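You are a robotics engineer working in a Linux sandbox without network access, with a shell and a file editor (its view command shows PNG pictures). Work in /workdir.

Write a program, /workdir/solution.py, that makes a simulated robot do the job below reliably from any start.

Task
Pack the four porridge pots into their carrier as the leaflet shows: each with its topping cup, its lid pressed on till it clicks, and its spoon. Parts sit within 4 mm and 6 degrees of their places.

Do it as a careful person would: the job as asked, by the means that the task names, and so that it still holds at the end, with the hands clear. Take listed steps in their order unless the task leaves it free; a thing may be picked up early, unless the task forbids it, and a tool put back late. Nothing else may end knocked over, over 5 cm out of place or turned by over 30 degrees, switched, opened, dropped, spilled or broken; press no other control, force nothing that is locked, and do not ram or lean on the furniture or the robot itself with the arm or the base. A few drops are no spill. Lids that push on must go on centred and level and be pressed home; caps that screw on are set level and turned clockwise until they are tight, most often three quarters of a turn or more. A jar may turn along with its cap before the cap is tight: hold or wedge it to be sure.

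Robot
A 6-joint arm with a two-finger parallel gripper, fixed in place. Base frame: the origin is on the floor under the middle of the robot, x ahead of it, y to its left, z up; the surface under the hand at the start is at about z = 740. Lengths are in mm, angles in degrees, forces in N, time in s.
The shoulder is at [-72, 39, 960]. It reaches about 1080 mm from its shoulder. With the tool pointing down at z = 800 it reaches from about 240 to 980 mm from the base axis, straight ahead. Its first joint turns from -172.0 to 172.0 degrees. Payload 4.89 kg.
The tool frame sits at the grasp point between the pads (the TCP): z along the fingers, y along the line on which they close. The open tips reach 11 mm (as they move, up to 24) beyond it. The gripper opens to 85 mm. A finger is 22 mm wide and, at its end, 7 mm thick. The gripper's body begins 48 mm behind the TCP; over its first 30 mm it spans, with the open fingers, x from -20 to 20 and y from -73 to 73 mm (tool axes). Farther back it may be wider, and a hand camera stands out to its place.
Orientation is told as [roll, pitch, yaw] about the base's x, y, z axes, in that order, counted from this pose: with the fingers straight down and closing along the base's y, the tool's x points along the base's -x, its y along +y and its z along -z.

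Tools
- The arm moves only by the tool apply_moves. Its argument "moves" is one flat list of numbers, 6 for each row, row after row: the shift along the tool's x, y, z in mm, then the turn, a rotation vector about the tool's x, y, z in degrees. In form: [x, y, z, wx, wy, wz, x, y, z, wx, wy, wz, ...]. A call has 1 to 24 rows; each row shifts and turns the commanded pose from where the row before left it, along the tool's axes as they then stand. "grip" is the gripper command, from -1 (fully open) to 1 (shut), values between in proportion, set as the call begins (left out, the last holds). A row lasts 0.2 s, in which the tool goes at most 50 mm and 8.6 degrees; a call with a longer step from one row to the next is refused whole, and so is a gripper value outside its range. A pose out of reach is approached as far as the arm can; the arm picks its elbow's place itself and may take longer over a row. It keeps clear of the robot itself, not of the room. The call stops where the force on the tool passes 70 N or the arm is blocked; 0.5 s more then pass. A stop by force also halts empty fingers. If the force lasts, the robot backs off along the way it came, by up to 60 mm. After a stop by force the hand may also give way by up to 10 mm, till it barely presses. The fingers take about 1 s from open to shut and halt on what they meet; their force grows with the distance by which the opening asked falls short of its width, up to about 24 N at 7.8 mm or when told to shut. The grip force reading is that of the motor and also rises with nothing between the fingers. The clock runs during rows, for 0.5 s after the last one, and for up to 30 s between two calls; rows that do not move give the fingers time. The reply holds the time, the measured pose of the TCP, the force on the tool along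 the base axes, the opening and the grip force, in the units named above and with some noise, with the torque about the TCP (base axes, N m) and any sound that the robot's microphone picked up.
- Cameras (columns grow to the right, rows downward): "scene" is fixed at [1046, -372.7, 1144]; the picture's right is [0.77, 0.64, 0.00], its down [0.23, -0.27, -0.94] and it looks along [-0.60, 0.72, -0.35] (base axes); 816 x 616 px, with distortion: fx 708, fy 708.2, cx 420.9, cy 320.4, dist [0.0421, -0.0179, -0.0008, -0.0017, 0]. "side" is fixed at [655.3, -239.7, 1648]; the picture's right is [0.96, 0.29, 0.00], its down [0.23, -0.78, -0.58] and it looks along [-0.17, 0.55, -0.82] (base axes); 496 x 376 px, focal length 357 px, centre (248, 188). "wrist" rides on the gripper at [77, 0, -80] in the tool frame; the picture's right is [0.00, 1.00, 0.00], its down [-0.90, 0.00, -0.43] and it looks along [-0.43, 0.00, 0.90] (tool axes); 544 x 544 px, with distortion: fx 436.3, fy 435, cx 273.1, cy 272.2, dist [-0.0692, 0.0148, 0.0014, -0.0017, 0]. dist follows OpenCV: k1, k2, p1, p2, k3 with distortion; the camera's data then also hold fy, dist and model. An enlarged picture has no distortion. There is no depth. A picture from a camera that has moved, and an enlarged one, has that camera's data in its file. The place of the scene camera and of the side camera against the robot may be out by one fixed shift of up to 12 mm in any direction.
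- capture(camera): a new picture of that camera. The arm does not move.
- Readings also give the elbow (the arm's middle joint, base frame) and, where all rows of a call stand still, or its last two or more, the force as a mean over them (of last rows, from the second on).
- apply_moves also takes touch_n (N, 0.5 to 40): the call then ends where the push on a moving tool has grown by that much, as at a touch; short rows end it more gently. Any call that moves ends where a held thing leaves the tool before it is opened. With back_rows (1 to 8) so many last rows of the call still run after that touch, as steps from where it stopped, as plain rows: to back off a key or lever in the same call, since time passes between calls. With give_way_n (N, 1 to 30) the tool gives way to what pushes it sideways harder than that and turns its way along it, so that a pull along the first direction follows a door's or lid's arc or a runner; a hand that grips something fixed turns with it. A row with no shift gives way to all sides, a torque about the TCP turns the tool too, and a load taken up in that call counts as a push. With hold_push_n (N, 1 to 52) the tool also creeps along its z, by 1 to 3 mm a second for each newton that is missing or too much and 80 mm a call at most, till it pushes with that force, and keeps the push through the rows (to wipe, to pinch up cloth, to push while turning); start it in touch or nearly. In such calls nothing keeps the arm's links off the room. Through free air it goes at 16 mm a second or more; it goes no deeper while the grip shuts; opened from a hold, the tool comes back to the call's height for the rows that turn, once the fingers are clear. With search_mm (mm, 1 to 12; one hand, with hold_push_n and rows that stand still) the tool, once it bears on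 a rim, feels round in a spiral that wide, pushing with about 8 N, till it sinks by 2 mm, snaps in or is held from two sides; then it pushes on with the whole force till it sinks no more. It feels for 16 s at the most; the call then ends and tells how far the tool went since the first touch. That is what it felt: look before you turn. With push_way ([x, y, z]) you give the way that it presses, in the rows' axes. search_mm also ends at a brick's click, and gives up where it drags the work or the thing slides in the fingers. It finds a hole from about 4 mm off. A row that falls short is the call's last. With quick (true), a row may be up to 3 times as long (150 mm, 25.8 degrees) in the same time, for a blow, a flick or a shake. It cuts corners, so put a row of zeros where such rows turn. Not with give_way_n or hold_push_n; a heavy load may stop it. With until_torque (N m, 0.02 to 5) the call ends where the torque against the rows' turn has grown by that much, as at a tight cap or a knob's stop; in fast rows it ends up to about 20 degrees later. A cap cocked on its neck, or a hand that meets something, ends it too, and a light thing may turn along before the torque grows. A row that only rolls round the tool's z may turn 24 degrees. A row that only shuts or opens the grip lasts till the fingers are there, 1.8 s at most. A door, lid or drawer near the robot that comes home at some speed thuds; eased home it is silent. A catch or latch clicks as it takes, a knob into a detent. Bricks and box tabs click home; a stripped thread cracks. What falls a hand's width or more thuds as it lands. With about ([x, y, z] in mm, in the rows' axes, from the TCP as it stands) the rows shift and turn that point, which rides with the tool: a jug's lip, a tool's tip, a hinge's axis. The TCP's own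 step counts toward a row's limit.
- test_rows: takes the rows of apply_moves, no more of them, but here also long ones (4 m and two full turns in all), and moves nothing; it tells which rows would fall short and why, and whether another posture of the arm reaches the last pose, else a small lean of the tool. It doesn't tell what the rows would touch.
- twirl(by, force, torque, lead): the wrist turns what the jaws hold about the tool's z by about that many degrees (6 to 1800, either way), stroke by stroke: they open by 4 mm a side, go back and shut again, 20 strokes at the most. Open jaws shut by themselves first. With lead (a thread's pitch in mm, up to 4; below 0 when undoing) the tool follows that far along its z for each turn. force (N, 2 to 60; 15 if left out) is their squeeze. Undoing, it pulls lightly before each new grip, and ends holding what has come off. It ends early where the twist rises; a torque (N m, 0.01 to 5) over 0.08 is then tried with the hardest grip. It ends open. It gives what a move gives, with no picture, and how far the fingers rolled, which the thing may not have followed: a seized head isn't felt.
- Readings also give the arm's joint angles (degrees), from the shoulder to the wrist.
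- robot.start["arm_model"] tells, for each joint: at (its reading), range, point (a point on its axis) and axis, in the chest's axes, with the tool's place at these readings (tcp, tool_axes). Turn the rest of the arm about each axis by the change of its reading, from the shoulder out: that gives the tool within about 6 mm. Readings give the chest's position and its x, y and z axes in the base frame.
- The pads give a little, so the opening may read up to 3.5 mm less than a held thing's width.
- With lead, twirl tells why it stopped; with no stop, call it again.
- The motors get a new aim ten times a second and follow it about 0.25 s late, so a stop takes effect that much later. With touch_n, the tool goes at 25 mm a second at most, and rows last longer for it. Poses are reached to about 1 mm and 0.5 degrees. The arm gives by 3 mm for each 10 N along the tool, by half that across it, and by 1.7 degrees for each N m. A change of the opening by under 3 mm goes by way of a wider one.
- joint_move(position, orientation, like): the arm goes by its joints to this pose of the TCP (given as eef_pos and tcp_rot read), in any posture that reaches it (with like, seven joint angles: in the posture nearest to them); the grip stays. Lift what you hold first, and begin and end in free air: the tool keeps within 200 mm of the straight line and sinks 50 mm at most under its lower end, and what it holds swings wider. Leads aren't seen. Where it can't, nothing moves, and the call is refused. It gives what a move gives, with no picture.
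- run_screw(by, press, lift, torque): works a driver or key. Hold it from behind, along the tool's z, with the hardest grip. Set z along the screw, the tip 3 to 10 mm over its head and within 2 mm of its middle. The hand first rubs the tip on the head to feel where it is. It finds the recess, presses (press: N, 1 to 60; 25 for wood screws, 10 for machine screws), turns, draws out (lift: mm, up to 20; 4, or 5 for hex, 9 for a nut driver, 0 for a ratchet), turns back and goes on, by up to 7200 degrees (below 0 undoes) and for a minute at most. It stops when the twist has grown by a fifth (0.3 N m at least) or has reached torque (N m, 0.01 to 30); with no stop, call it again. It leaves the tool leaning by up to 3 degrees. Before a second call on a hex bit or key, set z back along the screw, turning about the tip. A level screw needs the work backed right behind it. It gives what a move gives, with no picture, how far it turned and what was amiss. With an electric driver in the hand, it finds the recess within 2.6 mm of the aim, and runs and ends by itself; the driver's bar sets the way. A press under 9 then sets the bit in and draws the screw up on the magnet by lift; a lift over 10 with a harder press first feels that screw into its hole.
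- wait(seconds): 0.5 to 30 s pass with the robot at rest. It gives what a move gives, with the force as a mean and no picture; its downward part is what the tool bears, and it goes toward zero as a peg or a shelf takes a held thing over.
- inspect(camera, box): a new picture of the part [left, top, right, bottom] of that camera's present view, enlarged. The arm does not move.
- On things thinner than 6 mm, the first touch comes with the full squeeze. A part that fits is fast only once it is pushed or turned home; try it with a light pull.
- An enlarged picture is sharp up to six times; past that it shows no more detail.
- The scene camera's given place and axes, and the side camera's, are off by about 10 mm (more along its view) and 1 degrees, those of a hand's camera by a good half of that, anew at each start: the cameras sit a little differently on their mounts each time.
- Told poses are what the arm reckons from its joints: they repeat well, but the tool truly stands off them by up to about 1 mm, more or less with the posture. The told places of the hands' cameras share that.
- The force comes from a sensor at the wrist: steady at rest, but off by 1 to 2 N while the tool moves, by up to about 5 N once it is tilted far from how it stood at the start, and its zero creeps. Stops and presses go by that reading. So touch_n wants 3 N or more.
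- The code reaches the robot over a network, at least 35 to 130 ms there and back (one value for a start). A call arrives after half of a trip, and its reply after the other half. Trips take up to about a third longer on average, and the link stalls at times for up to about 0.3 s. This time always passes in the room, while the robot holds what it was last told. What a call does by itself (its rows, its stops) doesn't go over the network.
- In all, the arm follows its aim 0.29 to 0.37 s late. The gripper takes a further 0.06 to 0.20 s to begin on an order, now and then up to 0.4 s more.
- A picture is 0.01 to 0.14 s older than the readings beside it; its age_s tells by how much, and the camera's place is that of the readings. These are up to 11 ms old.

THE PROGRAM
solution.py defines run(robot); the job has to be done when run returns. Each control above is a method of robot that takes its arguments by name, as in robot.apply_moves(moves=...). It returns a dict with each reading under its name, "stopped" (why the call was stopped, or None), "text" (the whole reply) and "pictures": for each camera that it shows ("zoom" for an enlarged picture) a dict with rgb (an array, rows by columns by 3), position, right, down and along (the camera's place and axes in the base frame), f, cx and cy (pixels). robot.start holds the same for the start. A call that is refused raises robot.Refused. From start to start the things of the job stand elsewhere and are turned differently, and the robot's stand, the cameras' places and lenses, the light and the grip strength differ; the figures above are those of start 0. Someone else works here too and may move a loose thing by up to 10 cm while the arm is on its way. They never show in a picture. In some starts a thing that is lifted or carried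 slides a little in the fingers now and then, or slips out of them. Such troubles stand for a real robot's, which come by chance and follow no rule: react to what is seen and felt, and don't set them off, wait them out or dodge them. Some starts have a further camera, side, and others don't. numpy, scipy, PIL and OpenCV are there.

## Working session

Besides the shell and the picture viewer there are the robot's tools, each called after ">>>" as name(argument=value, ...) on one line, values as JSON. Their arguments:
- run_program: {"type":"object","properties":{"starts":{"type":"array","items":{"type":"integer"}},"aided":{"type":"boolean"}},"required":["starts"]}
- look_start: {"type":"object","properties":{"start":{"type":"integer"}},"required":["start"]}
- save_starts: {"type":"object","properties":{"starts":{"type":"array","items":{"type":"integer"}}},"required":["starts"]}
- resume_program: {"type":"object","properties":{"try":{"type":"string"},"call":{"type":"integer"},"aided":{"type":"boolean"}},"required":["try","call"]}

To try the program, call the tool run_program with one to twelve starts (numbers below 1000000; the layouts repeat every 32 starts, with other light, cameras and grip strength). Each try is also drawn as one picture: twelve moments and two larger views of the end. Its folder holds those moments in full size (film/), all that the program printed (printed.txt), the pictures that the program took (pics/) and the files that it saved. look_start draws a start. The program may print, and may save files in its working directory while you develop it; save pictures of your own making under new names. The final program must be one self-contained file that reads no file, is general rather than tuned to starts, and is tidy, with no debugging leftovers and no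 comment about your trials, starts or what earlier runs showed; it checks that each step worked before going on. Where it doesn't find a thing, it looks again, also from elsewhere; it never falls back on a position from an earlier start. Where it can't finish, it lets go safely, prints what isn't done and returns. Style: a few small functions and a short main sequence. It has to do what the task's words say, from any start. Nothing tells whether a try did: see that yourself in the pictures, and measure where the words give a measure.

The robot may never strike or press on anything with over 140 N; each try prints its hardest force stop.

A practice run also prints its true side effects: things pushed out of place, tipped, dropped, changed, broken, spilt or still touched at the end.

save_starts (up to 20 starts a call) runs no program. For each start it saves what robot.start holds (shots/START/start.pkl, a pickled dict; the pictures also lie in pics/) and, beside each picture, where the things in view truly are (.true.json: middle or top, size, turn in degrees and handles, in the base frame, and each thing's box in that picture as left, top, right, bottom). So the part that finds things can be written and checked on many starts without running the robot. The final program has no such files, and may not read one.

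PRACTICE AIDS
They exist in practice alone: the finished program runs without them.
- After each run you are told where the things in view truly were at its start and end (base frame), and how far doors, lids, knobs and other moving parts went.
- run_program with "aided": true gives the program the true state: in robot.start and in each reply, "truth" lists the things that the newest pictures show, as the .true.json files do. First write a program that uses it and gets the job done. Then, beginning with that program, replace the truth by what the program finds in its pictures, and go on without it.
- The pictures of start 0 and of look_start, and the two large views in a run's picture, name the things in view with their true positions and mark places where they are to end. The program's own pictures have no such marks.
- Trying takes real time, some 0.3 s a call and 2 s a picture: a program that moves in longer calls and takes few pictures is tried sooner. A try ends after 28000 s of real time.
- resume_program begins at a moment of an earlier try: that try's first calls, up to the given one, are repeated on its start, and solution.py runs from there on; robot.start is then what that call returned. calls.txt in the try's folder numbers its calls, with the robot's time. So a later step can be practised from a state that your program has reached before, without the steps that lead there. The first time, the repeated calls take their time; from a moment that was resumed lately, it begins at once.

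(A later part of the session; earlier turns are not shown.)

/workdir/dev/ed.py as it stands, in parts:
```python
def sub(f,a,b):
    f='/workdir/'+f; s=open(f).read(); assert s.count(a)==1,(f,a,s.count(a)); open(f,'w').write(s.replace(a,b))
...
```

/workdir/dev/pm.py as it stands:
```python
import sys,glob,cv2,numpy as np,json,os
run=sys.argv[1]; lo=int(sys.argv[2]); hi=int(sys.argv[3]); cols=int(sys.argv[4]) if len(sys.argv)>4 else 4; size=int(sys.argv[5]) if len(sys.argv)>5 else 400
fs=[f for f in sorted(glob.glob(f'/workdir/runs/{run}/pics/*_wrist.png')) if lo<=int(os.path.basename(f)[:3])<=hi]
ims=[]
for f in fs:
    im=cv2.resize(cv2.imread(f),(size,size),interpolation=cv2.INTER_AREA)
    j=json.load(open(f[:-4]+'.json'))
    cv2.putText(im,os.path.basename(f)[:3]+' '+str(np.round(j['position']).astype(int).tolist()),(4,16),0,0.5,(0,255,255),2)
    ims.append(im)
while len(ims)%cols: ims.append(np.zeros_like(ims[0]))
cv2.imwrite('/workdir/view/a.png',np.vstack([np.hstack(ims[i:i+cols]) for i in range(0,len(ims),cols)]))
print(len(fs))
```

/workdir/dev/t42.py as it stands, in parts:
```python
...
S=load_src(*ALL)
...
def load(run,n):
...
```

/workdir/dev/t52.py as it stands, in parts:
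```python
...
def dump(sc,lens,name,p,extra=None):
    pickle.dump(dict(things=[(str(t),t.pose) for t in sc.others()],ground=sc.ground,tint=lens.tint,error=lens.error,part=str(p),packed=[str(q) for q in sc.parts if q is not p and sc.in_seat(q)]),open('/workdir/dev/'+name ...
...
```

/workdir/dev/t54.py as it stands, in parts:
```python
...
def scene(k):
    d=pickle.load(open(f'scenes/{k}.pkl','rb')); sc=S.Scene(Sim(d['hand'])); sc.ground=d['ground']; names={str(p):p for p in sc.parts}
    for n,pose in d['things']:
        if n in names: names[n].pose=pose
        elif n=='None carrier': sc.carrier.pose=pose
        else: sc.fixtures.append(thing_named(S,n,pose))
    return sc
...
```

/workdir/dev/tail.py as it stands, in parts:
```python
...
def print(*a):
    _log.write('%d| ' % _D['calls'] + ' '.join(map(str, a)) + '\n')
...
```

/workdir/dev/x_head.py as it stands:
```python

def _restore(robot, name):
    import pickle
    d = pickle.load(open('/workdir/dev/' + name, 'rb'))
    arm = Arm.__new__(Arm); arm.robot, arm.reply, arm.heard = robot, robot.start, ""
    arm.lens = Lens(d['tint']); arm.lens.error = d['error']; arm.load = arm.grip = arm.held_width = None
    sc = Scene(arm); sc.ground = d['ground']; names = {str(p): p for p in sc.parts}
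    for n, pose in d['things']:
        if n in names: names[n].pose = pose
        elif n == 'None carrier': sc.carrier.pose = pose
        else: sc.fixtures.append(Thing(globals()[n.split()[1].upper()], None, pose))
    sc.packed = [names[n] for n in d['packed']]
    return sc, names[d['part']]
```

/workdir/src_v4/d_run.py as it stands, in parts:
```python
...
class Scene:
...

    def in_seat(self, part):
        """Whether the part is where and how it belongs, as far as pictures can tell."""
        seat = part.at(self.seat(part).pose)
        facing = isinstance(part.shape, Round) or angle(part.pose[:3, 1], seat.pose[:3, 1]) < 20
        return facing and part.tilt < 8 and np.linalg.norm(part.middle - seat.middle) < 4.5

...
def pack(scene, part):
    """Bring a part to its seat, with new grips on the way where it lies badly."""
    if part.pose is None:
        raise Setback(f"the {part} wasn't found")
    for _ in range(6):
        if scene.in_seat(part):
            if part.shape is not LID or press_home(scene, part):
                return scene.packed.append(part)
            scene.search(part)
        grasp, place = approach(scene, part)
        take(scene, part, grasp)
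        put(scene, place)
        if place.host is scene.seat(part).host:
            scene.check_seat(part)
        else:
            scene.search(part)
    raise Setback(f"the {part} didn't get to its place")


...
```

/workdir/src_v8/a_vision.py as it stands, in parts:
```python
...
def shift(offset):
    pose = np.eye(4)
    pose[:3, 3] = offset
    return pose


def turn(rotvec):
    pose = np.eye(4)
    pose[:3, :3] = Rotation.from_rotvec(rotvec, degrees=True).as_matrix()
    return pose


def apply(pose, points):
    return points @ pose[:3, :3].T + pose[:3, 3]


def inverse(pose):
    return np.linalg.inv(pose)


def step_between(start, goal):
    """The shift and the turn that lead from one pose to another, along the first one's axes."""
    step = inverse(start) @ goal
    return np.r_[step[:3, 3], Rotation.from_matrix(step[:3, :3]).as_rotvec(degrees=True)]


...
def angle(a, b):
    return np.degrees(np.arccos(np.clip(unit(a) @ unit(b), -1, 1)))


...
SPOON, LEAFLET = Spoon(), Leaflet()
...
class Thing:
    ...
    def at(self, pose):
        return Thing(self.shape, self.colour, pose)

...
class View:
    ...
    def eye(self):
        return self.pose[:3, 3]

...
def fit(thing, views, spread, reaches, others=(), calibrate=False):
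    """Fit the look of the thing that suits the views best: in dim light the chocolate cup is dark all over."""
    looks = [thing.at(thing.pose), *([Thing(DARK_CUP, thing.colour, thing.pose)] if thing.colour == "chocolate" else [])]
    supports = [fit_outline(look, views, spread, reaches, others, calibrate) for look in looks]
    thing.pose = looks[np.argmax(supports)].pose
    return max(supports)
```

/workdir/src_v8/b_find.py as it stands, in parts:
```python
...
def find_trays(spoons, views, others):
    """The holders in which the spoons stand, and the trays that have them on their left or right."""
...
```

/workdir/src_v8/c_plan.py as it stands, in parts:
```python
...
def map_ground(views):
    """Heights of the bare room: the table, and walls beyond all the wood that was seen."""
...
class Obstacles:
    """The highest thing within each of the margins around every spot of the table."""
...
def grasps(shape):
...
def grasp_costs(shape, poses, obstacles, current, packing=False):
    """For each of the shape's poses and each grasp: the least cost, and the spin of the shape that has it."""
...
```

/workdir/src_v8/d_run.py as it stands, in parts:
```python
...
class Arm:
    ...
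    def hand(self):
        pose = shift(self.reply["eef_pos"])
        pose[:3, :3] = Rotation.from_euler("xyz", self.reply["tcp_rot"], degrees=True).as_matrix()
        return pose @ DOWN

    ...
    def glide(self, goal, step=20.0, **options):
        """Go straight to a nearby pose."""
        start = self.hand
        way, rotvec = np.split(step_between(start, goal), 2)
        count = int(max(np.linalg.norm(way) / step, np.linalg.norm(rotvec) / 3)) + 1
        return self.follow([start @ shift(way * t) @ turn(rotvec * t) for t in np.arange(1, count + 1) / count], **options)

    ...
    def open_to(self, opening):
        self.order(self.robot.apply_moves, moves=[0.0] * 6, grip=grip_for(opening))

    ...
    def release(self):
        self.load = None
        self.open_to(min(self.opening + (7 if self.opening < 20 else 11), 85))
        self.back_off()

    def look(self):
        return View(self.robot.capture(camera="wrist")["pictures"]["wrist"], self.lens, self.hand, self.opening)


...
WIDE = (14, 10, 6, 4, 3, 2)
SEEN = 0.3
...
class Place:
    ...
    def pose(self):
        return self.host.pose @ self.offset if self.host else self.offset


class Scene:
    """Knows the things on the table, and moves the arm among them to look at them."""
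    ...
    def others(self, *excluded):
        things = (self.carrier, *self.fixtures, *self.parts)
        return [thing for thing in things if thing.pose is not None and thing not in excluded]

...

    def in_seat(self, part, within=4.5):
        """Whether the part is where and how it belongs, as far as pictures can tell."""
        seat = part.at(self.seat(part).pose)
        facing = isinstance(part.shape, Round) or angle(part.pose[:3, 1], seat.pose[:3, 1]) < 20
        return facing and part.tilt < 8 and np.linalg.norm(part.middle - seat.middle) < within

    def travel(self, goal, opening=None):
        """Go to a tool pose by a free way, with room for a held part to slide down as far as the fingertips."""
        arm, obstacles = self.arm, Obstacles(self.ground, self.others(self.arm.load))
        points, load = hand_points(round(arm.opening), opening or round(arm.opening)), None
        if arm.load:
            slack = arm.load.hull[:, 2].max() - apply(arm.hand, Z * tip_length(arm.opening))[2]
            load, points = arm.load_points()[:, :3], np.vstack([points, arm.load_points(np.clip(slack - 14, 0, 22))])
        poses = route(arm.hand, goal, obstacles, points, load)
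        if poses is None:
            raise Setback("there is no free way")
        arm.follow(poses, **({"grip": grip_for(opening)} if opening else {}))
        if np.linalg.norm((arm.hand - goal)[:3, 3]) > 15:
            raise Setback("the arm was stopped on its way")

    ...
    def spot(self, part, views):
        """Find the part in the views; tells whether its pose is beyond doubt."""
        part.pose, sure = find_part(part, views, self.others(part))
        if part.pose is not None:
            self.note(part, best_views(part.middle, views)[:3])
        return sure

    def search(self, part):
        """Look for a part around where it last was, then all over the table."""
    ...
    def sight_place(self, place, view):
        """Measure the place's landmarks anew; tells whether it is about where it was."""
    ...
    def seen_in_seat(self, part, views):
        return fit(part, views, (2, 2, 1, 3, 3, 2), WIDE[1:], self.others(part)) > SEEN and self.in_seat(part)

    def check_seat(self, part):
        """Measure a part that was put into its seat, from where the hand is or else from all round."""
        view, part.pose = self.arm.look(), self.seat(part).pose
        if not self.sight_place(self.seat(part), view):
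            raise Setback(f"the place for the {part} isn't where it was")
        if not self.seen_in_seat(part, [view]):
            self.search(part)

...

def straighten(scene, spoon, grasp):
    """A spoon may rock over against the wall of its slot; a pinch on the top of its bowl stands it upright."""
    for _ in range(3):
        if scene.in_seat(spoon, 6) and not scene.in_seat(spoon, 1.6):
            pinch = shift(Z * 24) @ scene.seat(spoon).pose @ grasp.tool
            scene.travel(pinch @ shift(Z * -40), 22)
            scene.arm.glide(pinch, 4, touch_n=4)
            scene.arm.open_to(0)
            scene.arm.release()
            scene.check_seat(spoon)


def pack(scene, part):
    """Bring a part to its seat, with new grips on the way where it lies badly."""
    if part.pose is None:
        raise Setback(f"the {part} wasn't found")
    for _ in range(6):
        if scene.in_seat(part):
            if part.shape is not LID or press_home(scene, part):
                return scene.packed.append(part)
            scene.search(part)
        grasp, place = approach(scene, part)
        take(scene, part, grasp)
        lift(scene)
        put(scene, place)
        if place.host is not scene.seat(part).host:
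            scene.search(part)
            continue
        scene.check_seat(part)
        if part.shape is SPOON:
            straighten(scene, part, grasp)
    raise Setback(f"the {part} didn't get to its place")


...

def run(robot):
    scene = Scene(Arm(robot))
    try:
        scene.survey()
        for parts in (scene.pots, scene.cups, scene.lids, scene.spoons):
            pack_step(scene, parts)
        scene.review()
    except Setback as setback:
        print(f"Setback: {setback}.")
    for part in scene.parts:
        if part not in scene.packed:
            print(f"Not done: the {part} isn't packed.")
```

```bash
cd /workdir; cat dev/measure.py; ls runs/048_start157/pics | grep png | tail -12 | tr '\n' ' '; tail -32 runs/048_start157/calls.txt | tr '\n' ';'; python3 dev/pm.py 048_start157 320 400 4 450
```

```text
import numpy as np,sys
# start: carrier x y yaw | per day: pot x y, cup x y, spoon x y yaw   (heights were 796/834/841/803 throughout; lids had the pots' x y)
def measure(text):
    for l in text.strip().split('\n'):
        v=np.array(l.replace('|',' ').split(),float); s,(cx,cy,yaw),d=v[0],v[1:4],v[4:].reshape(4,7)
        a=np.radians(yaw);R=np.array([[np.cos(a),-np.sin(a)],[np.sin(a),np.cos(a)]]); xs=np.array([-117,-39,39,117.])
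        loc=lambda p:(p-[cx,cy])@R
        e=lambda p,y:np.linalg.norm(loc(p)-np.c_[xs,[y]*4],axis=1).max()
        print(int(s),'pot %.1f cup %.1f spoon %.1f mm, spoon turn %.0f deg'%(e(d[:,:2],14),e(d[:,2:4],14),e(d[:,4:6],-37.05),abs((d[:,6]-yaw+180)%360-180).max()))
if __name__=='__main__': measure(sys.stdin.read())
322_wrist.png 324_wrist.png 326_wrist.png 331_wrist.png 339_wrist.png 342_wrist.png 344_wrist.png 346_wrist.png 353_wrist.png 356_wrist.png 358_wrist.png 360_wrist.png 286 583.9 s apply_moves;287 585.4 s apply_moves;288 587.2 s apply_moves;289 590.4 s apply_moves;290 590.4 s capture;291 593.9 s apply_moves;292 595.8 s apply_moves;293 600.6 s apply_moves;294 602.2 s wait;295 603.4 s apply_moves;296 605.7 s apply_moves;297 605.8 s capture;298 611.6 s apply_moves;299 614.1 s apply_moves;300 614.2 s capture;301 618.7 s apply_moves;302 618.8 s capture;303 623.3 s apply_moves;304 623.3 s capture;305 627.0 s apply_moves;306 630.2 s apply_moves;307 631.7 s apply_moves;308 632.9 s apply_moves;309 635.2 s apply_moves;310 635.3 s capture;311 641.1 s apply_moves;312 642.4 s apply_moves;313 642.5 s capture;314 646.2 s apply_moves;315 646.3 s capture;316 650.0 s apply_moves;317 650.0 s capture;12
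```

View /workdir/view/a.png

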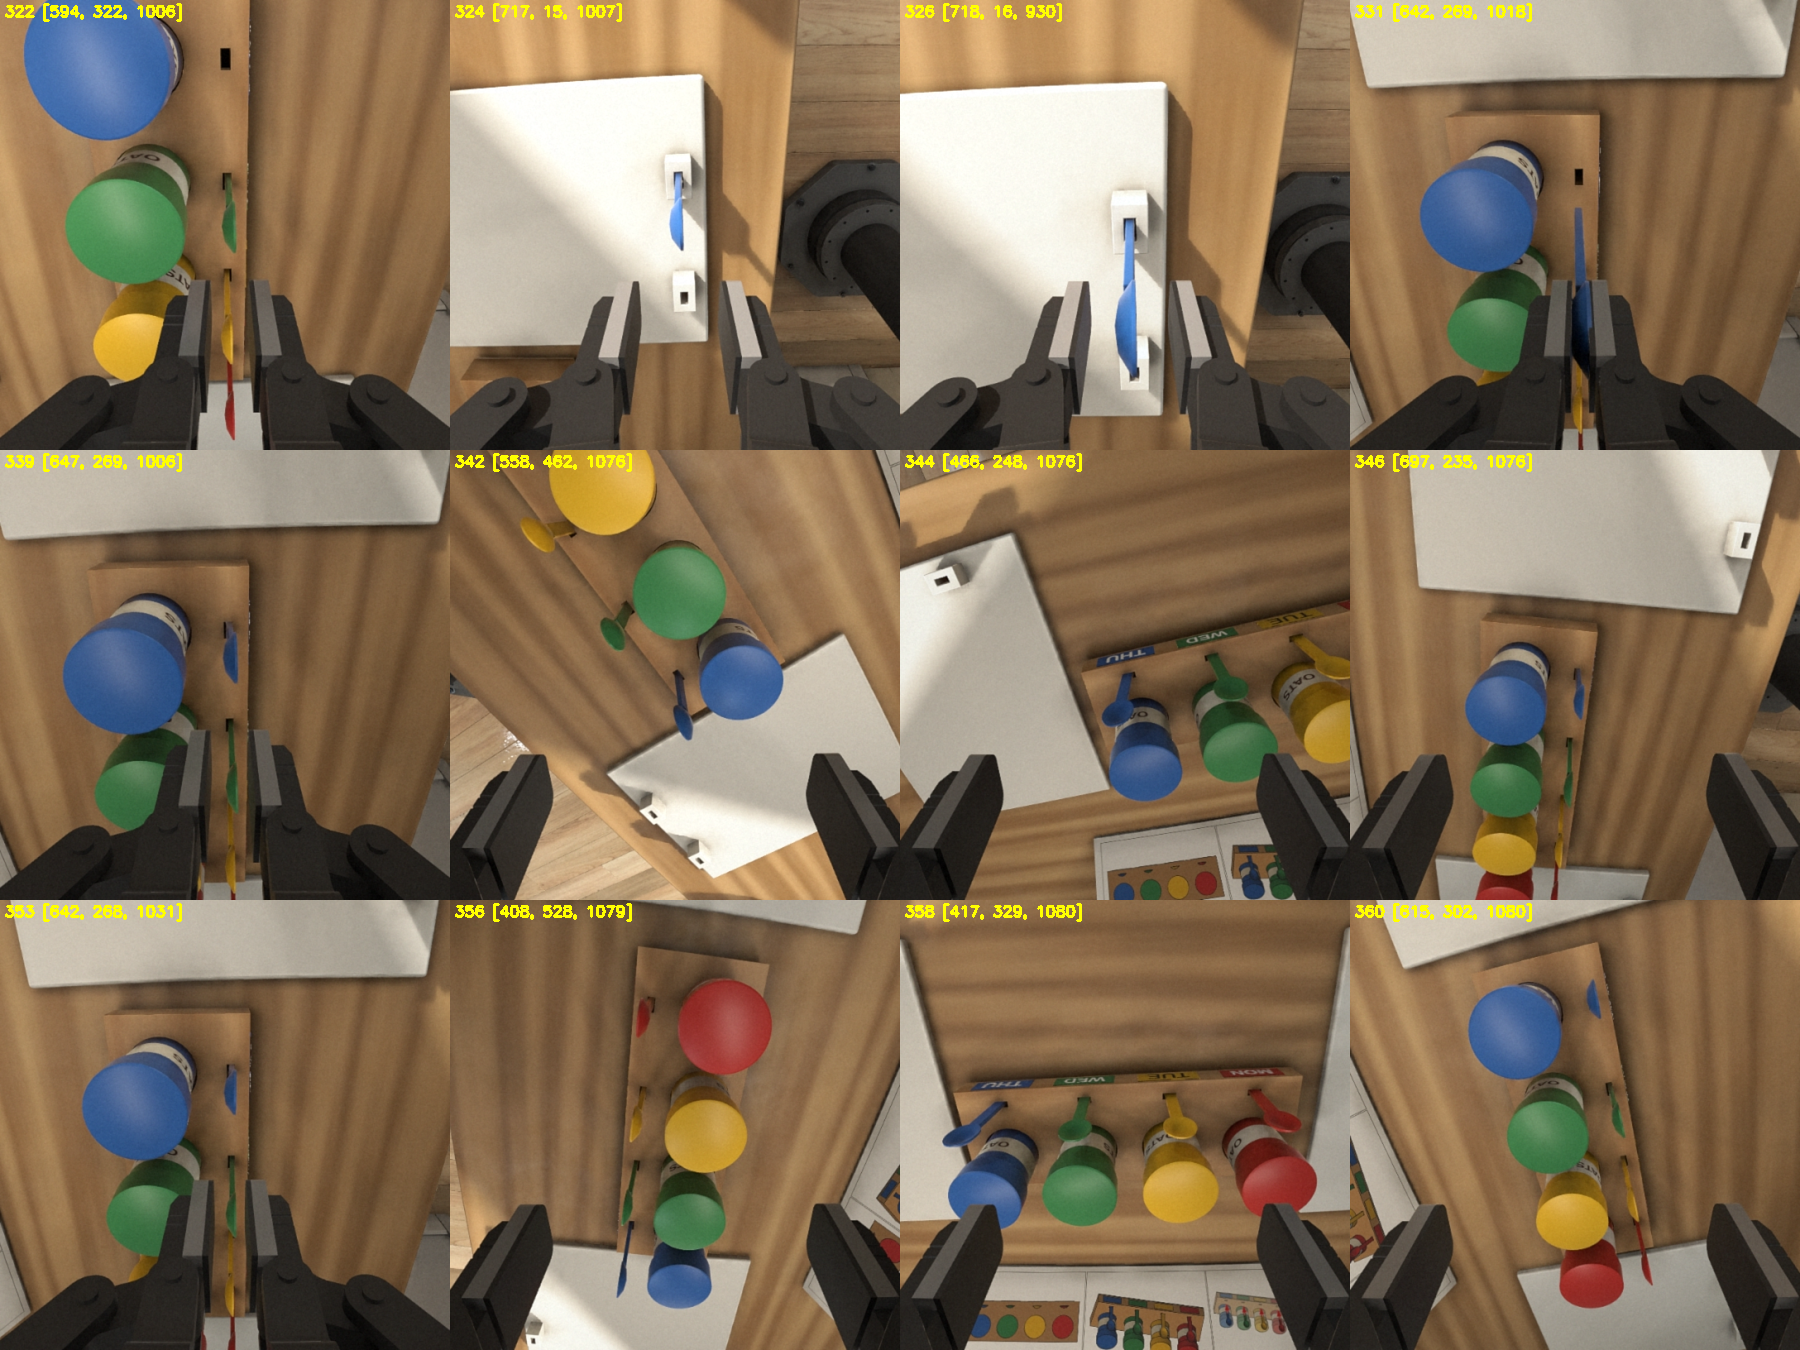

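>>> save_starts(starts=[152,153,154,155,156,157,158,159,160,161,162,163])

```text
shots/152: start.pkl, pics/000_scene.true.json, pics/000_wrist.true.json, pics/000_side.true.json
shots/153: start.pkl, pics/000_scene.true.json, pics/000_wrist.true.json, pics/000_side.true.json
shots/154: start.pkl, pics/000_scene.true.json, pics/000_wrist.true.json, pics/000_side.true.json
shots/155: start.pkl, pics/000_scene.true.json, pics/000_wrist.true.json, pics/000_side.true.json
shots/156: start.pkl, pics/000_scene.true.json, pics/000_wrist.true.json, pics/000_side.true.json
shots/157: start.pkl, pics/000_scene.true.json, pics/000_wrist.true.json, pics/000_side.true.json
shots/158: start.pkl, pics/000_scene.true.json, pics/000_wrist.true.json, pics/000_side.true.json
shots/159: start.pkl, pics/000_scene.true.json, pics/000_wrist.true.json, pics/000_side.true.json
shots/160: start.pkl, pics/000_scene.true.json, pics/000_wrist.true.json, pics/000_side.true.json
shots/161: start.pkl, pics/000_scene.true.json, pics/000_wrist.true.json, pics/000_side.true.json
shots/162: start.pkl, pics/000_scene.true.json, pics/000_wrist.true.json, pics/000_side.true.json
shots/163: start.pkl, pics/000_scene.true.json, pics/000_wrist.true.json, pics/000_side.true.json
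```

```bash
cd /workdir/dev; cat > t55.py <<'EOF'
from t42 import *
def one(n):
    sc,V,T,q,get,N=load(48,n); W=[get(k) for k in N[-3:]]
    for p in sc.parts: p.pose=sc.seat(p).pose
    S.fit(sc.carrier,W,(3,3,.01,.01,.01,2),S.WIDE[1:],sc.others(sc.carrier))
    for p in sc.parts: p.pose=sc.seat(p).pose
    out='%d '%n; worst=0
    for p in sc.pots+sc.lids:
        sc.seen_in_seat(p,W); worst=max(worst,np.linalg.norm(p.middle-p.at(sc.seat(p).pose).middle))
    out+='pots/lids %.1f '%worst
    for p in sc.spoons:
        seat=sc.seat(p).pose; q=S.fit(p,W,(2,2,1,3,3,2),S.WIDE[1:],sc.others(p))
        d=S.apply(S.inverse(seat),p.middle)-S.SPOON.centre; r=S.step_between(seat,p.pose)[3:]
        out+='| %.2f (%4.1f %4.1f) r(%4.1f %4.1f) '%(q,d[0],d[1],r[0],r[1])
    return out
if __name__=='__main__':
    from multiprocessing import Pool
    cv2.setNumThreads(1)
    for o in Pool(2).imap(one,range(152,164)): print(o,flush=True)
EOF
python3 t55.py; python3 measure.py <<'EOF'
152 341 453 149 | 433 380 433 380 460 423 148 | 366 420 366 420 393 464 150 | 299 461 299 462 326 505 149 | 233 502 233 503 261 545 148
153 392 503 -45 | 319 596 319 596 283 559 -46 | 376 540 376 540 338 503 -45 | 431 485 431 485 393 448 -45 | 485 429 485 429 448 394 -45
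154 755 -286 -134 | 846 -211 846 -211 809 -176 -134 | 792 -268 791 -268 755 -232 -134 | 738 -323 738 -323 700 -288 -134 | 685 -380 685 -380 647 -345 -135
155 500 476 -135 | 593 550 593 550 556 586 -135 | 538 494 538 494 502 532 -135 | 482 439 482 439 446 476 -134 | 426 384 426 385 391 419 -135
156 463 503 -45 | 391 597 390 597 353 560 -45 | 446 541 446 540 410 504 -45 | 500 486 500 486 463 449 -45 | 556 429 556 429 519 394 -45
157 534 432 -45 | 460 525 460 526 425 488 -45 | 515 470 515 471 480 435 -45 | 571 414 571 414 534 378 -45 | 627 360 627 361 593 319 -46
158 603 446 41 | 506 381 506 382 540 342 41 | 564 431 564 431 599 392 42 | 624 483 624 483 658 443 42 | 682 534 683 535 716 495 42
159 375 489 -36 | 289 569 289 569 257 527 -36 | 352 524 352 523 322 481 -36 | 414 478 415 478 385 436 -36 | 478 433 478 434 448 390 -36
160 468 471 -141 | 569 534 569 534 536 573 -142 | 507 485 507 485 476 525 -143 | 447 435 448 435 414 475 -141 | 386 386 386 386 354 427 -141
161 583 562 49 | 496 483 496 483 536 449 50 | 547 542 547 542 587 509 49 | 599 601 599 601 638 568 49 | 649 661 649 661 688 626 50
162 550 537 22 | 437 506 437 506 456 459 22 | 509 538 510 537 527 488 22 | 581 565 581 565 600 516 22 | 653 595 653 595 672 545 22
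163 463 644 -45 | 391 737 391 737 354 700 -45 | 446 683 446 683 409 645 -45 | 501 627 501 627 465 590 -45 | 555 571 556 571 519 536 -45
EOF
```

```text
152 pots/lids 1.1 | 0.69 (-0.1  0.1) r( 0.7  0.1) | 0.71 ( 0.2  0.0) r( 1.0  0.3) | 0.71 ( 0.7  0.7) r( 0.6  1.3) | 0.63 ( 0.7 -0.1) r( 0.3 -1.7) 
153 pots/lids 1.6 | 0.76 (-1.0  0.1) r( 0.2  0.6) | 0.71 ( 0.7 -0.6) r( 0.3 -0.1) | 0.76 ( 0.3 -0.7) r(-0.0 -0.2) | 0.65 (-0.8 -0.0) r( 0.8 -0.7) 
154 pots/lids 1.3 | 0.77 ( 0.1 -0.7) r(-0.1  0.5) | 0.73 ( 0.6 -0.1) r(-0.2 -0.1) | 0.70 ( 0.9 -0.9) r(-0.1  0.5) | 0.62 ( 0.7  0.3) r(-0.3  0.3) 
155 pots/lids 1.0 | 0.75 ( 0.1 -0.5) r( 0.3  0.6) | 0.73 (-1.2  0.0) r( 0.5  0.3) | 0.76 (-0.6 -0.1) r( 0.8  0.1) | 0.68 ( 0.7  1.0) r( 0.7 -0.4) 
156 pots/lids 1.4 | 0.70 (-0.8 -0.6) r(-0.3  0.4) | 0.63 ( 0.4  0.2) r(-0.1 -0.7) | 0.74 (-1.0 -0.6) r( 0.3  0.1) | 0.55 (-0.9 -0.9) r(-0.5  0.6) 
157 pots/lids 1.3 | 0.76 ( 0.6 -0.3) r(-0.0  0.1) | 0.74 (-1.1  1.1) r( 0.1 -0.2) | 0.71 (-1.1 -0.6) r(-0.1  0.0) | 0.75 ( 4.2 -0.8) r(-0.3  6.1) 
158 pots/lids 1.5 | 0.67 ( 0.9  0.5) r(-0.2 -0.1) | 0.67 (-0.2 -1.2) r(-0.5 -0.1) | 0.77 ( 0.4 -0.9) r(-0.2 -0.2) | 0.76 ( 0.3 -0.4) r(-0.2  0.0) 
159 pots/lids 1.0 | 0.70 (-0.0 -0.9) r( 0.1  0.1) | 0.74 ( 1.3 -0.8) r(-0.0 -0.6) | 0.73 ( 0.2  0.1) r(-0.0 -0.1) | 0.66 ( 0.2 -0.5) r( 0.1 -0.1) 
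160 pots/lids 1.1 | 0.72 (-0.3 -0.1) r( 0.3  1.2) | 0.73 (-0.8 -0.2) r(-0.4  0.1) | 0.68 ( 0.1 -0.1) r( 0.5  0.3) | 0.59 ( 0.6  0.7) r( 1.7 -0.7) 
161 pots/lids 0.9 | 0.70 ( 1.0 -0.9) r(-0.5 -0.2) | 0.74 ( 1.2 -1.1) r(-0.3  0.2) | 0.79 ( 0.8 -0.6) r(-0.4  0.2) | 0.75 (-0.5 -1.1) r(-0.4 -0.2) 
162 pots/lids 1.6 | 0.76 ( 0.1 -0.5) r(-0.2  0.1) | 0.71 (-0.6 -0.0) r(-0.8 -0.4) | 0.73 (-1.0 -0.6) r(-0.1 -0.2) | 0.69 (-1.4 -0.8) r(-0.1 -0.0) 
163 pots/lids 0.9 | 0.75 ( 0.6 -0.9) r(-0.0  0.5) | 0.75 ( 0.5 -0.2) r(-0.0 -0.2) | 0.77 ( 0.9  0.5) r( 0.2  0.0) | 0.62 (-0.6  0.0) r( 0.4 -0.5) 
152 pot 1.5 cup 1.8 spoon 1.5 mm, spoon turn 1 deg
153 pot 1.7 cup 1.7 spoon 1.4 mm, spoon turn 1 deg
154 pot 1.2 cup 1.2 spoon 1.3 mm, spoon turn 1 deg
155 pot 1.3 cup 2.0 spoon 2.3 mm, spoon turn 1 deg
156 pot 1.6 cup 1.4 spoon 1.4 mm, spoon turn 0 deg
157 pot 1.4 cup 2.0 spoon 4.8 mm, spoon turn 1 deg
158 pot 1.3 cup 2.2 spoon 1.4 mm, spoon turn 1 deg
159 pot 1.4 cup 2.4 spoon 1.8 mm, spoon turn 0 deg
160 pot 1.3 cup 1.6 spoon 1.2 mm, spoon turn 2 deg
161 pot 1.5 cup 1.5 spoon 1.8 mm, spoon turn 1 deg
162 pot 2.7 cup 2.2 spoon 1.5 mm, spoon turn 0 deg
163 pot 1.7 cup 1.7 spoon 1.1 mm, spoon turn 0 deg
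```

```bash
cd /workdir/dev; cat > p43.py <<'EOF'
from ed import *
s=open('/workdir/'+D).read()
a=s.index('def straighten'); b=s.index('def pack(')
sub(D,s[a:b],'''def straighten(scene, spoon):
    """A spoon may rock over against the wall of its slot: pinch the top of its bowl and stand it upright."""
    arm, seat, obstacles = scene.arm, scene.seat(spoon), Obstacles(scene.ground, scene.others(spoon))
    grasp = grasps(SPOON)[grasp_costs(SPOON, [seat.pose], obstacles, arm.hand, packing=True)[0].argmin()]
    leaning, upright = (pose @ shift(Z * 24) @ grasp.tool for pose in (spoon.pose, seat.pose))
    scene.travel(leaning @ shift(Z * -40), 22)
    arm.glide(leaning, 4, touch_n=4)
    arm.open_to(0)
    arm.glide(upright, 1.5, touch_n=5)
    arm.release()
    spoon.pose = seat.pose


''')
sub(D,'''        if place.host is not scene.seat(part).host:
            scene.search(part)
            continue
        scene.check_seat(part)
        if part.shape is SPOON:
            straighten(scene, part, grasp)
''','''        if place.host is scene.seat(part).host:
            scene.check_seat(part)
        else:
            scene.search(part)
''')
sub(D,'def in_seat(self, part, within=4.5):','def in_seat(self, part):')
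sub(D,'np.linalg.norm(part.middle - seat.middle) < within','np.linalg.norm(part.middle - seat.middle) < 6')
sub(D,'''def run(robot):
''','''def finish(scene):
    """Look everything over, and again after each spoon that had to be stood upright."""
    scene.review()
    for spoon in scene.spoons * 3:
        if spoon in scene.packed and spoon.tilt > 2.5:
            straighten(scene, spoon)
            scene.review()


def run(robot):
''')
sub(D,'''        scene.review()
    except''','''        finish(scene)
    except''')
sub(D,'''        if part not in scene.packed:
            print(''','''        if part not in scene.packed or part.tilt > 5:
            print(''')
EOF
python3 p43.py; grep -n "in_seat(" ../src/d_run.py
cat > t56.py <<'EOF'
from t42 import *
sc,V,T,q,get,N=load(48,157); W=[get(k) for k in N[-3:]]
for p in sc.spoons: sc.spot(p,V)
sc.ground=S.map_ground(V); sc.fixtures+=S.find_trays(sc.spoons,V,sc.others())
for p in sc.parts: p.pose=sc.seat(p).pose
lens=V[0].lens
pickle.dump(dict(things=[(str(t),t.pose) for t in sc.others()],ground=sc.ground,tint=lens.tint,error=lens.error,part='blue spoon',packed=[str(q) for q in sc.parts]),open('/workdir/dev/s157.pkl','wb'))
EOF
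python3 t56.py
cat > x3.py <<'EOF'
def run(robot):
    sc, p = _restore(robot, 's157.pkl'); arm = sc.arm
    rv = Scene.review
    def review(s):
        rv(s); print('review', len(s.packed), *['%s (%.1f %.1f) r(%.1f %.1f)' % (q.colour, *(apply(inverse(s.seat(q).pose), q.middle))[:2], *step_between(s.seat(q).pose, q.pose)[3:5]) for q in s.spoons])
    Scene.review = review
    finish(sc)
    for leans in (((0, 6), (0, -6), (4, 0), (-4, 0)), ((4, 6), (-4, -6), (-4, 6), (4, -6)), ((0, -6), (0, 6), (0, -6), (0, 6))):
        print('INJECT', leans)
        for q, lean in zip(sc.spoons, leans):
            seat = sc.seat(q).pose
            g = grasps(SPOON)[grasp_costs(SPOON, [seat], Obstacles(sc.ground, sc.others(q)), arm.hand, packing=True)[0].argmin()]
            a, b = (pose @ shift(Z * 24) @ g.tool for pose in (seat, seat @ shift(Z * 12) @ turn(np.array([*lean, 0.])) @ shift(Z * -12)))
            sc.travel(a @ shift(Z * -40), 22); arm.glide(a, 4, touch_n=4); arm.open_to(0); arm.glide(b, 1.5, touch_n=3); arm.release()
        finish(sc)
EOF
cd ..; cat src/a_vision.py src/b_find.py src/c_plan.py src/d_run.py dev/x_head.py dev/x3.py > solution.py
```

```text
153:    def in_seat(self, part):
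307:    def seen_in_seat(self, part, views):
308:        return fit(part, views, (2, 2, 1, 3, 3, 2), WIDE[1:], self.others(part)) > SEEN and self.in_seat(part)
315:        if not self.seen_in_seat(part, [view]):
322:            if not self.seen_in_seat(part, views):
511:        if scene.in_seat(part):
```

>>> resume_program(try="048_start157", call=317)

```text
start 157: the program ran to its end; ended at 1307 s after 295 calls; force stops 0; side effects: none; picture: runs/050_start157/film.png
truly, at the start (base frame, mm): pot carrier middle [534.0, 432.0, 756.0], turned -45.0 degrees; porridge pot middle [607.0, 503.0, 782.0], turned -68.0 degrees; hazelnut cup middle [161.0, 693.0, 759.0], turned 170.0 degrees; porridge spoon middle [241.0, 509.0, 804.0], turned -45.0 degrees; porridge pot middle [479.0, 740.0, 782.0], turned -126.0 degrees; chocolate cup middle [859.0, 353.0, 754.0], turned -143.0 degrees; porridge spoon middle [170.0, 579.0, 804.0], turned -45.0 degrees; porridge pot middle [294.0, 710.0, 792.0], turned 172.0 degrees; raspberry cup middle [260.0, 372.0, 754.0], turned 17.0 degrees; porridge spoon middle [596.0, 139.0, 804.0], turned -44.0 degrees; porridge pot middle [499.0, 633.0, 782.0], turned 77.0 degrees; banana cup middle [413.0, 261.0, 754.0], turned -91.0 degrees; porridge spoon middle [668.0, 70.0, 804.0], turned -44.0 degrees; pot lid middle [682.0, 453.0, 750.0], turned 47.0 degrees; pot lid middle [747.0, 7.0, 750.0], turned 150.0 degrees; pot lid middle [702.0, 260.0, 760.0], turned 41.0 degrees
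truly, at the end (base frame, mm): pot carrier middle [534.0, 432.0, 756.0], turned -45.0 degrees; porridge pot middle [460.0, 525.0, 796.0], turned -53.0 degrees; hazelnut cup middle [460.0, 526.0, 834.0], turned 135.0 degrees; porridge spoon middle [424.0, 488.0, 803.0], turned -47.0 degrees; porridge pot middle [515.0, 470.0, 796.0], turned -101.0 degrees; chocolate cup middle [515.0, 470.0, 834.0], turned -129.0 degrees; porridge spoon middle [479.0, 433.0, 803.0], turned -45.0 degrees; porridge pot middle [571.0, 414.0, 796.0], turned 146.0 degrees; raspberry cup middle [571.0, 414.0, 834.0], turned -7.0 degrees; porridge spoon middle [534.0, 379.0, 803.0], turned -45.0 degrees; porridge pot middle [626.0, 359.0, 796.0], turned 62.0 degrees; banana cup middle [627.0, 360.0, 834.0], turned -97.0 degrees; porridge spoon middle [589.0, 323.0, 803.0], turned -45.0 degrees; pot lid middle [460.0, 525.0, 841.0], turned -88.0 degrees; pot lid middle [515.0, 470.0, 841.0], turned 114.0 degrees; pot lid middle [571.0, 414.0, 841.0], turned 66.0 degrees
ow (-1.1 1.3) r(0.3 -0.2) green (-0.9 -0.4) r(-0.1 -0.2) blue (4.4 -0.7) r(-0.3 6.0)
review 16 red (0.6 -0.3) r(-0.1 -0.2) yellow (-1.2 1.2) r(0.2 -0.4) green (-1.2 -0.6) r(-0.2 0.0) blue (-1.2 -0.5) r(0.1 -0.2)
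INJECT ((0, 6), (0, -6), (4, 0), (-4, 0))
review 16 red (4.8 -0.6) r(0.3 6.5) yellow (-4.3 -0.6) r(0.5 -5.5) green (-1.5 -2.8) r(3.7 0.1) blue (-1.4 3.6) r(-4.6 -0.1)
review 16 red (-0.4 3.5) r(-4.4 -0.4) yellow (-4.2 -0.9) r(-0.0 -5.8) green (-1.4 -2.9) r(3.5 0.2) blue (-1.1 3.7) r(-4.6 -0.4)
review 16 red (-0.2 3.3) r(-4.9 -0.9) yellow (1.3 -0.5) r(0.3 -0.3) green (-1.3 -2.9) r(3.6 0.3) blue (-1.1 3.7) r(-4.6 -0.2)
review 16 red (-0.5 3.4) r(-4.8 -0.7) yellow (1.0 -0.6) r(0.1 -0.1) green (-1.2 -0.7) r(-0.1 0.0) blue (-1.3 3.7) r(-4.5 -0.3)
review 16 red (-0.3 3.4) r(-5.0 -1.2) yellow (1.0 -0.6) r(0.1 -0.1) green (-1.3 -0.6) r(-0.1 0.1) blue (-1.1 4.0) r(-4.0 -0.6)
review 16 red (-0.7 3.7) r(-4.8 -0.4) yellow (1.0 -0.5) r(0.3 -0.2) green (-1.2 -0.6) r(-0.1 0.1) blue (-1.3 3.8) r(-4.5 -0.3)
review 16 red (-0.3 3.6) r(-5.0 -0.9) yellow (1.4 -0.6) r(0.2 -0.4) green (-0.9 -0.7) r(-0.2 0.1) blue (-1.0 3.7) r(-4.6 -0.2)
review 16 red (-0.3 3.6) r(-4.9 -0.7) yellow (1.1 -0.5) r(0.3 -0.2) green (-1.1 -0.7) r(-0.2 -0.0) blue (-1.3 3.7) r(-4.6 -0.1)
review 16 red (-0.1 3.7) r(-4.8 -0.6) yellow (1.3 -0.5) r(0.2 -0.2) green (-0.9 -0.6) r(-0.1 0.1) blue (-0.9 3.6) r(-4.3 -0.3)
INJECT ((4, 6), (-4, -6), (-4, 6), (4, -6))
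review 15 red (2.4 -1.2) r(-2.9 -1.9) yellow (-3.9 3.6) r(-4.5 -4.2) green (-1.6 -0.6) r(-0.1 0.0) blue (-0.6 -0.6) r(0.1 -0.1)
review 15 red (2.4 -1.2) r(-2.9 -1.9) yellow (-4.7 3.6) r(-5.2 -6.0) green (-1.4 -0.5) r(-0.0 0.2) blue (-0.0 -0.5) r(0.2 -0.6)
review 15 red (2.4 -1.2) r(-2.9 -1.9) yellow (-3.2 3.5) r(-4.6 -5.0) green (-1.3 -0.8) r(-0.0 0.0) blue (-0.2 -0.8) r(0.1 -0.1)
review 15 red (2.4 -1.2) r(-2.9 -1.9) yellow (-1.7 3.5) r(-5.0 -2.5) green (-1.4 -0.8) r(-0.3 0.1) blue (-0.2 -0.7) r(0.2 0.1)
INJECT ((0, -6), (0, 6), (0, -6), (0, 6))
review 15 red (2.4 -1.2) r(-2.9 -1.9) yellow (3.1 -0.6) r(0.3 2.8) green (-3.8 -0.7) r(0.1 -5.3) blue (4.4 -1.1) r(-0.2 6.7)
review 15 red (2.4 -1.2) r(-2.9 -1.9) yellow (-0.8 -0.8) r(0.1 0.0) green (-4.2 -0.8) r(0.1 -5.5) blue (4.3 -1.2) r(-0.2 6.5)
review 15 red (2.4 -1.2) r(-2.9 -1.9) yellow (-0.5 -0.6) r(0.2 -0.2) green (-1.3 -0.5) r(0.0 -0.2) blue (4.7 -0.9) r(-0.1 6.5)
review 15 red (2.4 -1.2) r(-2.9 -1.9) yellow (-0.8 -0.7) r(0.2 -0.1) green (-1.7 -0.6) r(-0.1 0.1) blue (-0.7 -0.7) r(-0.0 -0.0)
```

```bash
cd /workdir/dev; cat > p44.py <<'EOF'
from ed import *
s=open('/workdir/'+D).read()
a=s.index('def straighten'); b=s.index('def pack(')
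sub(D,s[a:b],'''def straighten(scene, spoon):
    """A spoon may rock over against the wall of its slot, with its foot at the other wall. Pinch the
    top of its bowl and bring it over the foot, a little toward the hollow side for balance."""
    arm, seat, obstacles = scene.arm, scene.seat(spoon), Obstacles(scene.ground, scene.others(spoon))
    grasp = grasps(SPOON)[grasp_costs(SPOON, [seat.pose], obstacles, arm.hand, packing=True)[0].argmin()]
    pinch, lean = shift([0, -0.9, 24]) @ grasp.tool, step_between(seat.pose, spoon.pose)[3:]
    scene.travel(spoon.pose @ pinch @ shift(Z * -50), 22)
    scene.sight_place(seat, arm.look())
    arm.glide(spoon.pose @ pinch, 4, touch_n=4)
    arm.open_to(0)
    arm.glide(seat.pose @ turn(-0.15 * lean) @ pinch, 1.5, touch_n=5)
    arm.release()


''')
a=s.index('    def in_seat'); b=s.index('    def travel')
sub(D,s[a:b],'''    def in_seat(self, part):
        """Whether the part is in its seat, as far as pictures can tell. A spoon may lean in its slot."""
        seat = part.at(self.seat(part).pose)
        off = np.linalg.norm(part.middle - seat.middle)
        if part.shape is SPOON:
            return off < 7.5 and angle(part.pose[:3, 1], seat.pose[:3, 1]) < 20 and part.tilt < 11
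        return off < 4.5 and part.tilt < 8

''')
sub(D,'''        return fit(part, views, (2, 2, 1, 3, 3, 2), WIDE[1:], self.others(part)) > SEEN and self.in_seat(part)
''','''        leans = product((0, -4, 4), (0, -6, 6), [0]) if part.shape is SPOON else [(0, 0, 0)]
        guesses = [part.at(self.seat(part).pose @ turn(lean)) for lean in leans]
        supports = [fit(guess, views, (2, 2, 1, 3, 3, 2), WIDE[1:], self.others(part)) for guess in guesses]
        part.pose = guesses[np.argmax(supports)].pose
        return max(supports) > SEEN and self.in_seat(part)
''')
EOF
python3 p44.py; sed -n 305,332p ../src/d_run.py
cat > t57.py <<'EOF'
from t42 import *
def one(n):
    sc,V,T,q,get,N=load(48,n); W=[get(k) for k in N[-3:]]
    for p in sc.parts: p.pose=sc.seat(p).pose
    out='%d '%n; t0=time.process_time()
    for p in sc.pots+sc.lids+sc.spoons:
        out+='%s%.1f '%('' if sc.seen_in_seat(p,W) else 'NOT ',p.tilt)
    out+='%.1fs | single: '%(time.process_time()-t0)
    for k in N[-24:-3]:
        v=get(k,14)
        for p in sc.spoons:
            d=v.hand[:3,3]-sc.seat(p).pose[:3,3]
            if np.hypot(*d[:2])<40 and 170<d[2]<184 and 1000<v.eye[2]<1012:
                out+='%d %s%.1f  '%(k,'' if sc.seen_in_seat(p,[v]) else 'NOT ',p.tilt)
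    return out
if __name__=='__main__':
    from multiprocessing import Pool
    cv2.setNumThreads(1)
    for o in Pool(2).imap(one,range(152,164)): print(o,flush=True)
EOF
python3 t57.py
```

```text
            fits.append((support - 0.15 * bool(swing or slide), guess.pose))
        part.pose = max(fits, key=lambda pair: pair[0])[1]
        self.arm.hold(part)

    def seen_in_seat(self, part, views):
        leans = product((0, -4, 4), (0, -6, 6), [0]) if part.shape is SPOON else [(0, 0, 0)]
        guesses = [part.at(self.seat(part).pose @ turn(lean)) for lean in leans]
        supports = [fit(guess, views, (2, 2, 1, 3, 3, 2), WIDE[1:], self.others(part)) for guess in guesses]
        part.pose = guesses[np.argmax(supports)].pose
        return max(supports) > SEEN and self.in_seat(part)

    def check_seat(self, part):
        """Measure a part that was put into its seat, from where the hand is or else from all round."""
        view, part.pose = self.arm.look(), self.seat(part).pose
        if not self.sight_place(self.seat(part), view):
            raise Setback(f"the place for the {part} isn't where it was")
        if not self.seen_in_seat(part, [view]):
            self.search(part)

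    def review(self):
        """Look the packed parts over once more, and strike off those that have left their seats."""
        views = self.views_of(self.carrier.middle, 360, (-80, 0, 80))
        for part in [part for part in self.packed if part not in self.cups]:
            if not self.seen_in_seat(part, views):
                self.packed.remove(part)


# ---------------------------------------------------------------- handling
152 0.7 0.4 0.4 1.0 0.2 0.4 0.8 1.0 0.7 0.9 1.4 1.7 1.4s | single: 478 0.6  496 0.7  512 0.7  
153 0.4 0.3 0.7 0.7 0.3 0.2 0.2 0.2 0.7 0.3 0.2 1.0 1.5s | single: 295 0.7  311 2.7  333 0.6  349 0.2  
154 0.7 0.6 0.4 1.4 0.2 0.6 0.1 0.4 0.7 0.1 0.6 0.4 1.4s | single: 319 0.6  335 1.4  351 1.1  367 0.6  
155 0.3 0.2 0.6 0.7 0.5 0.2 0.4 0.3 0.7 0.7 0.8 1.2 1.5s | single: 311 0.4  328 0.6  344 0.8  
156 1.1 1.0 0.8 0.6 0.1 0.5 0.1 0.6 0.3 0.7 0.3 0.4 1.4s | single: 290 0.2  306 0.2  328 0.2  344 0.5  
157 0.4 0.7 0.5 0.8 0.5 0.3 0.3 0.3 0.1 0.2 0.1 6.2 1.4s | single: 289 1.2  305 0.2  322 0.0  339 6.5  
158 0.4 0.5 0.6 0.6 0.7 0.3 0.4 0.1 0.2 0.5 0.3 0.2 1.4s | single: 
159 1.0 0.6 0.2 0.8 0.1 0.1 0.3 0.4 0.1 0.5 0.1 0.1 1.5s | single: 265 0.4  281 0.1  297 1.0  314 0.1  
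160 0.5 0.8 0.4 1.0 0.2 1.0 0.7 0.3 1.4 0.4 0.6 1.8 1.3s | single: 302 0.5  318 0.1  334 2.6  351 0.2  
161 0.4 0.2 0.4 0.5 0.2 0.2 0.5 0.3 0.8 0.4 0.4 0.3 1.4s | single: 
162 0.4 0.8 0.3 0.5 0.6 0.1 0.5 0.3 0.3 0.6 0.2 0.1 1.5s | single: 317 2.8  356 1.1  
163 0.7 0.7 0.5 2.1 0.1 0.3 0.4 0.3 0.6 0.2 0.2 0.6 1.4s | single: 267 2.6  297 1.7  314 0.9  330 0.2  
```

```bash
cd /workdir/dev; cat > p45.py <<'EOF'
from ed import *
sub(D,'''            straighten(scene, spoon)
            scene.review()
''','''            straighten(scene, spoon)
            scene.review()
    scene.packed = [part for part in scene.packed if part.shape is not SPOON or part.tilt < 5]
''')
sub(D,' or part.tilt > 5:',':')
sub(D,'view, part.pose = self.arm.look(), self.seat(part).pose','view, part.pose = self.arm.look(), self.seat(part).pose')
EOF
python3 p45.py
cat > x3.py <<'EOF'
def run(robot):
    sc, p = _restore(robot, 's157.pkl'); arm = sc.arm
    def review():
        sc.review(); print('review', len(sc.packed), *['(%.1f %.1f) r(%.1f %.1f) |' % (*(apply(inverse(sc.seat(q).pose), q.middle))[:2], *step_between(sc.seat(q).pose, q.pose)[3:5]) for q in sc.spoons])
    for leans in (((-4, 0), (-4, 6), (4, 0), (-4, 0)), ((-4, 6), (-4, 0), (-4, -6), (4, -6)), ((0, -6), (4, 0), (-4, 0), (0, 6))):
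        print('INJECT', leans)
        for q, lean in zip(sc.spoons, leans):
            seat = sc.seat(q).pose
            g = grasps(SPOON)[grasp_costs(SPOON, [seat], Obstacles(sc.ground, sc.others(q)), arm.hand, packing=True)[0].argmin()]
            a, b = (pose @ shift(Z * 24) @ g.tool for pose in (seat, seat @ shift(Z * 12) @ turn(np.array([*lean, 0.])) @ shift(Z * -12)))
            sc.travel(a @ shift(Z * -40), 22); arm.glide(a, 4, touch_n=4); arm.open_to(0); arm.glide(b, 1.5, touch_n=3); arm.release()
        review()
        for _ in range(2):
            L = [q for q in sc.spoons if q in sc.packed and q.tilt > 2.5]
            for q in L: straighten(sc, q)
            if L: review()
EOF
cd ..; cat src/a_vision.py src/b_find.py src/c_plan.py src/d_run.py dev/x_head.py dev/x3.py > solution.py
```

```text
(no output)
```

>>> resume_program(try="048_start157", call=317)

```text
start 157: the program ran to its end; ended at 1217 s after 261 calls; force stops 0; side effects: none; picture: runs/051_start157/film.png
truly, at the start (base frame, mm): pot carrier middle [534.0, 432.0, 756.0], turned -45.0 degrees; porridge pot middle [607.0, 503.0, 782.0], turned -68.0 degrees; hazelnut cup middle [161.0, 693.0, 759.0], turned 170.0 degrees; porridge spoon middle [241.0, 509.0, 804.0], turned -45.0 degrees; porridge pot middle [479.0, 740.0, 782.0], turned -126.0 degrees; chocolate cup middle [859.0, 353.0, 754.0], turned -143.0 degrees; porridge spoon middle [170.0, 579.0, 804.0], turned -45.0 degrees; porridge pot middle [294.0, 710.0, 792.0], turned 172.0 degrees; raspberry cup middle [260.0, 372.0, 754.0], turned 17.0 degrees; porridge spoon middle [596.0, 139.0, 804.0], turned -44.0 degrees; porridge pot middle [499.0, 633.0, 782.0], turned 77.0 degrees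; banana cup middle [413.0, 261.0, 754.0], turned -91.0 degrees; porridge spoon middle [668.0, 70.0, 804.0], turned -44.0 degrees; pot lid middle [682.0, 453.0, 750.0], turned 47.0 degrees; pot lid middle [747.0, 7.0, 750.0], turned 150.0 degrees; pot lid middle [702.0, 260.0, 760.0], turned 41.0 degrees
truly, at the end (base frame, mm): pot carrier middle [534.0, 432.0, 756.0], turned -45.0 degrees; porridge pot middle [460.0, 525.0, 796.0], turned -53.0 degrees; porridge spoon middle [424.0, 488.0, 803.0], turned -47.0 degrees; porridge pot middle [515.0, 470.0, 796.0], turned -101.0 degrees; porridge spoon middle [479.0, 433.0, 803.0], turned -45.0 degrees; porridge pot middle [571.0, 413.0, 796.0], turned 147.0 degrees; porridge spoon middle [535.0, 383.0, 803.0], turned -45.0 degrees; porridge pot middle [627.0, 360.0, 796.0], turned 61.0 degrees; porridge spoon middle [590.0, 322.0, 803.0], turned -45.0 degrees; pot lid middle [460.0, 525.0, 841.0], turned -88.0 degrees; pot lid middle [515.0, 470.0, 841.0], turned 115.0 degrees; pot lid middle [571.0, 413.0, 841.0], turned 66.0 degrees; pot lid middle [627.0, 360.0, 841.0], turned -125.0 degrees; spoon board middle [722.0, 198.0, 755.0], turned -44.0 degrees; porridge leaflet middle [758.0, 632.0, 873.0], turned -47.0 degrees
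INJECT ((-4, 0), (-4, 6), (4, 0), (-4, 0))
review 16 (1.3 3.7) r(-5.0 -0.5) | (4.6 3.6) r(-4.8 6.5) | (-1.4 -2.9) r(4.3 0.3) | (4.3 3.4) r(-4.0 5.8) |
review 16 (1.8 3.0) r(-4.8 -0.5) | (5.4 3.0) r(-4.8 6.8) | (1.2 -1.1) r(0.1 0.2) | (1.0 -1.0) r(0.2 -0.0) |
review 16 (1.0 3.8) r(-4.8 -0.4) | (4.0 3.6) r(-4.5 5.6) | (0.4 -0.9) r(-0.1 0.0) | (0.4 -0.9) r(0.3 0.1) |
INJECT ((-4, 6), (-4, 0), (-4, -6), (4, -6))
review 16 (5.0 3.9) r(-4.1 6.6) | (4.8 3.2) r(-4.4 6.5) | (-4.4 3.3) r(-4.7 -6.6) | (-4.9 -3.2) r(3.7 -6.0) |
review 16 (4.9 3.7) r(-4.5 5.8) | (4.3 3.5) r(-4.7 5.4) | (-4.0 3.3) r(-4.9 -6.3) | (0.7 -1.3) r(-0.2 0.4) |
review 16 (4.6 3.6) r(-4.9 4.8) | (2.8 3.5) r(-4.9 2.3) | (-3.7 0.3) r(-1.1 -5.7) | (1.6 -0.9) r(-0.0 -0.1) |
INJECT ((0, -6), (4, 0), (-4, 0), (0, 6))
review 16 (0.3 -0.6) r(-0.0 1.2) | (-0.2 -2.7) r(3.7 0.0) | (-4.1 3.2) r(-4.8 -6.4) | (5.2 -1.0) r(-1.0 6.4) |
review 16 (0.7 -0.5) r(-0.1 0.8) | (0.2 -0.7) r(0.2 0.1) | (-3.7 3.5) r(-4.5 -6.2) | (3.7 -1.5) r(-0.3 4.6) |
review 16 (1.0 -0.3) r(-0.2 -0.3) | (-0.2 -0.5) r(-0.0 -0.1) | (-2.7 3.6) r(-4.8 -4.3) | (1.1 -1.0) r(0.2 -0.2) |
```

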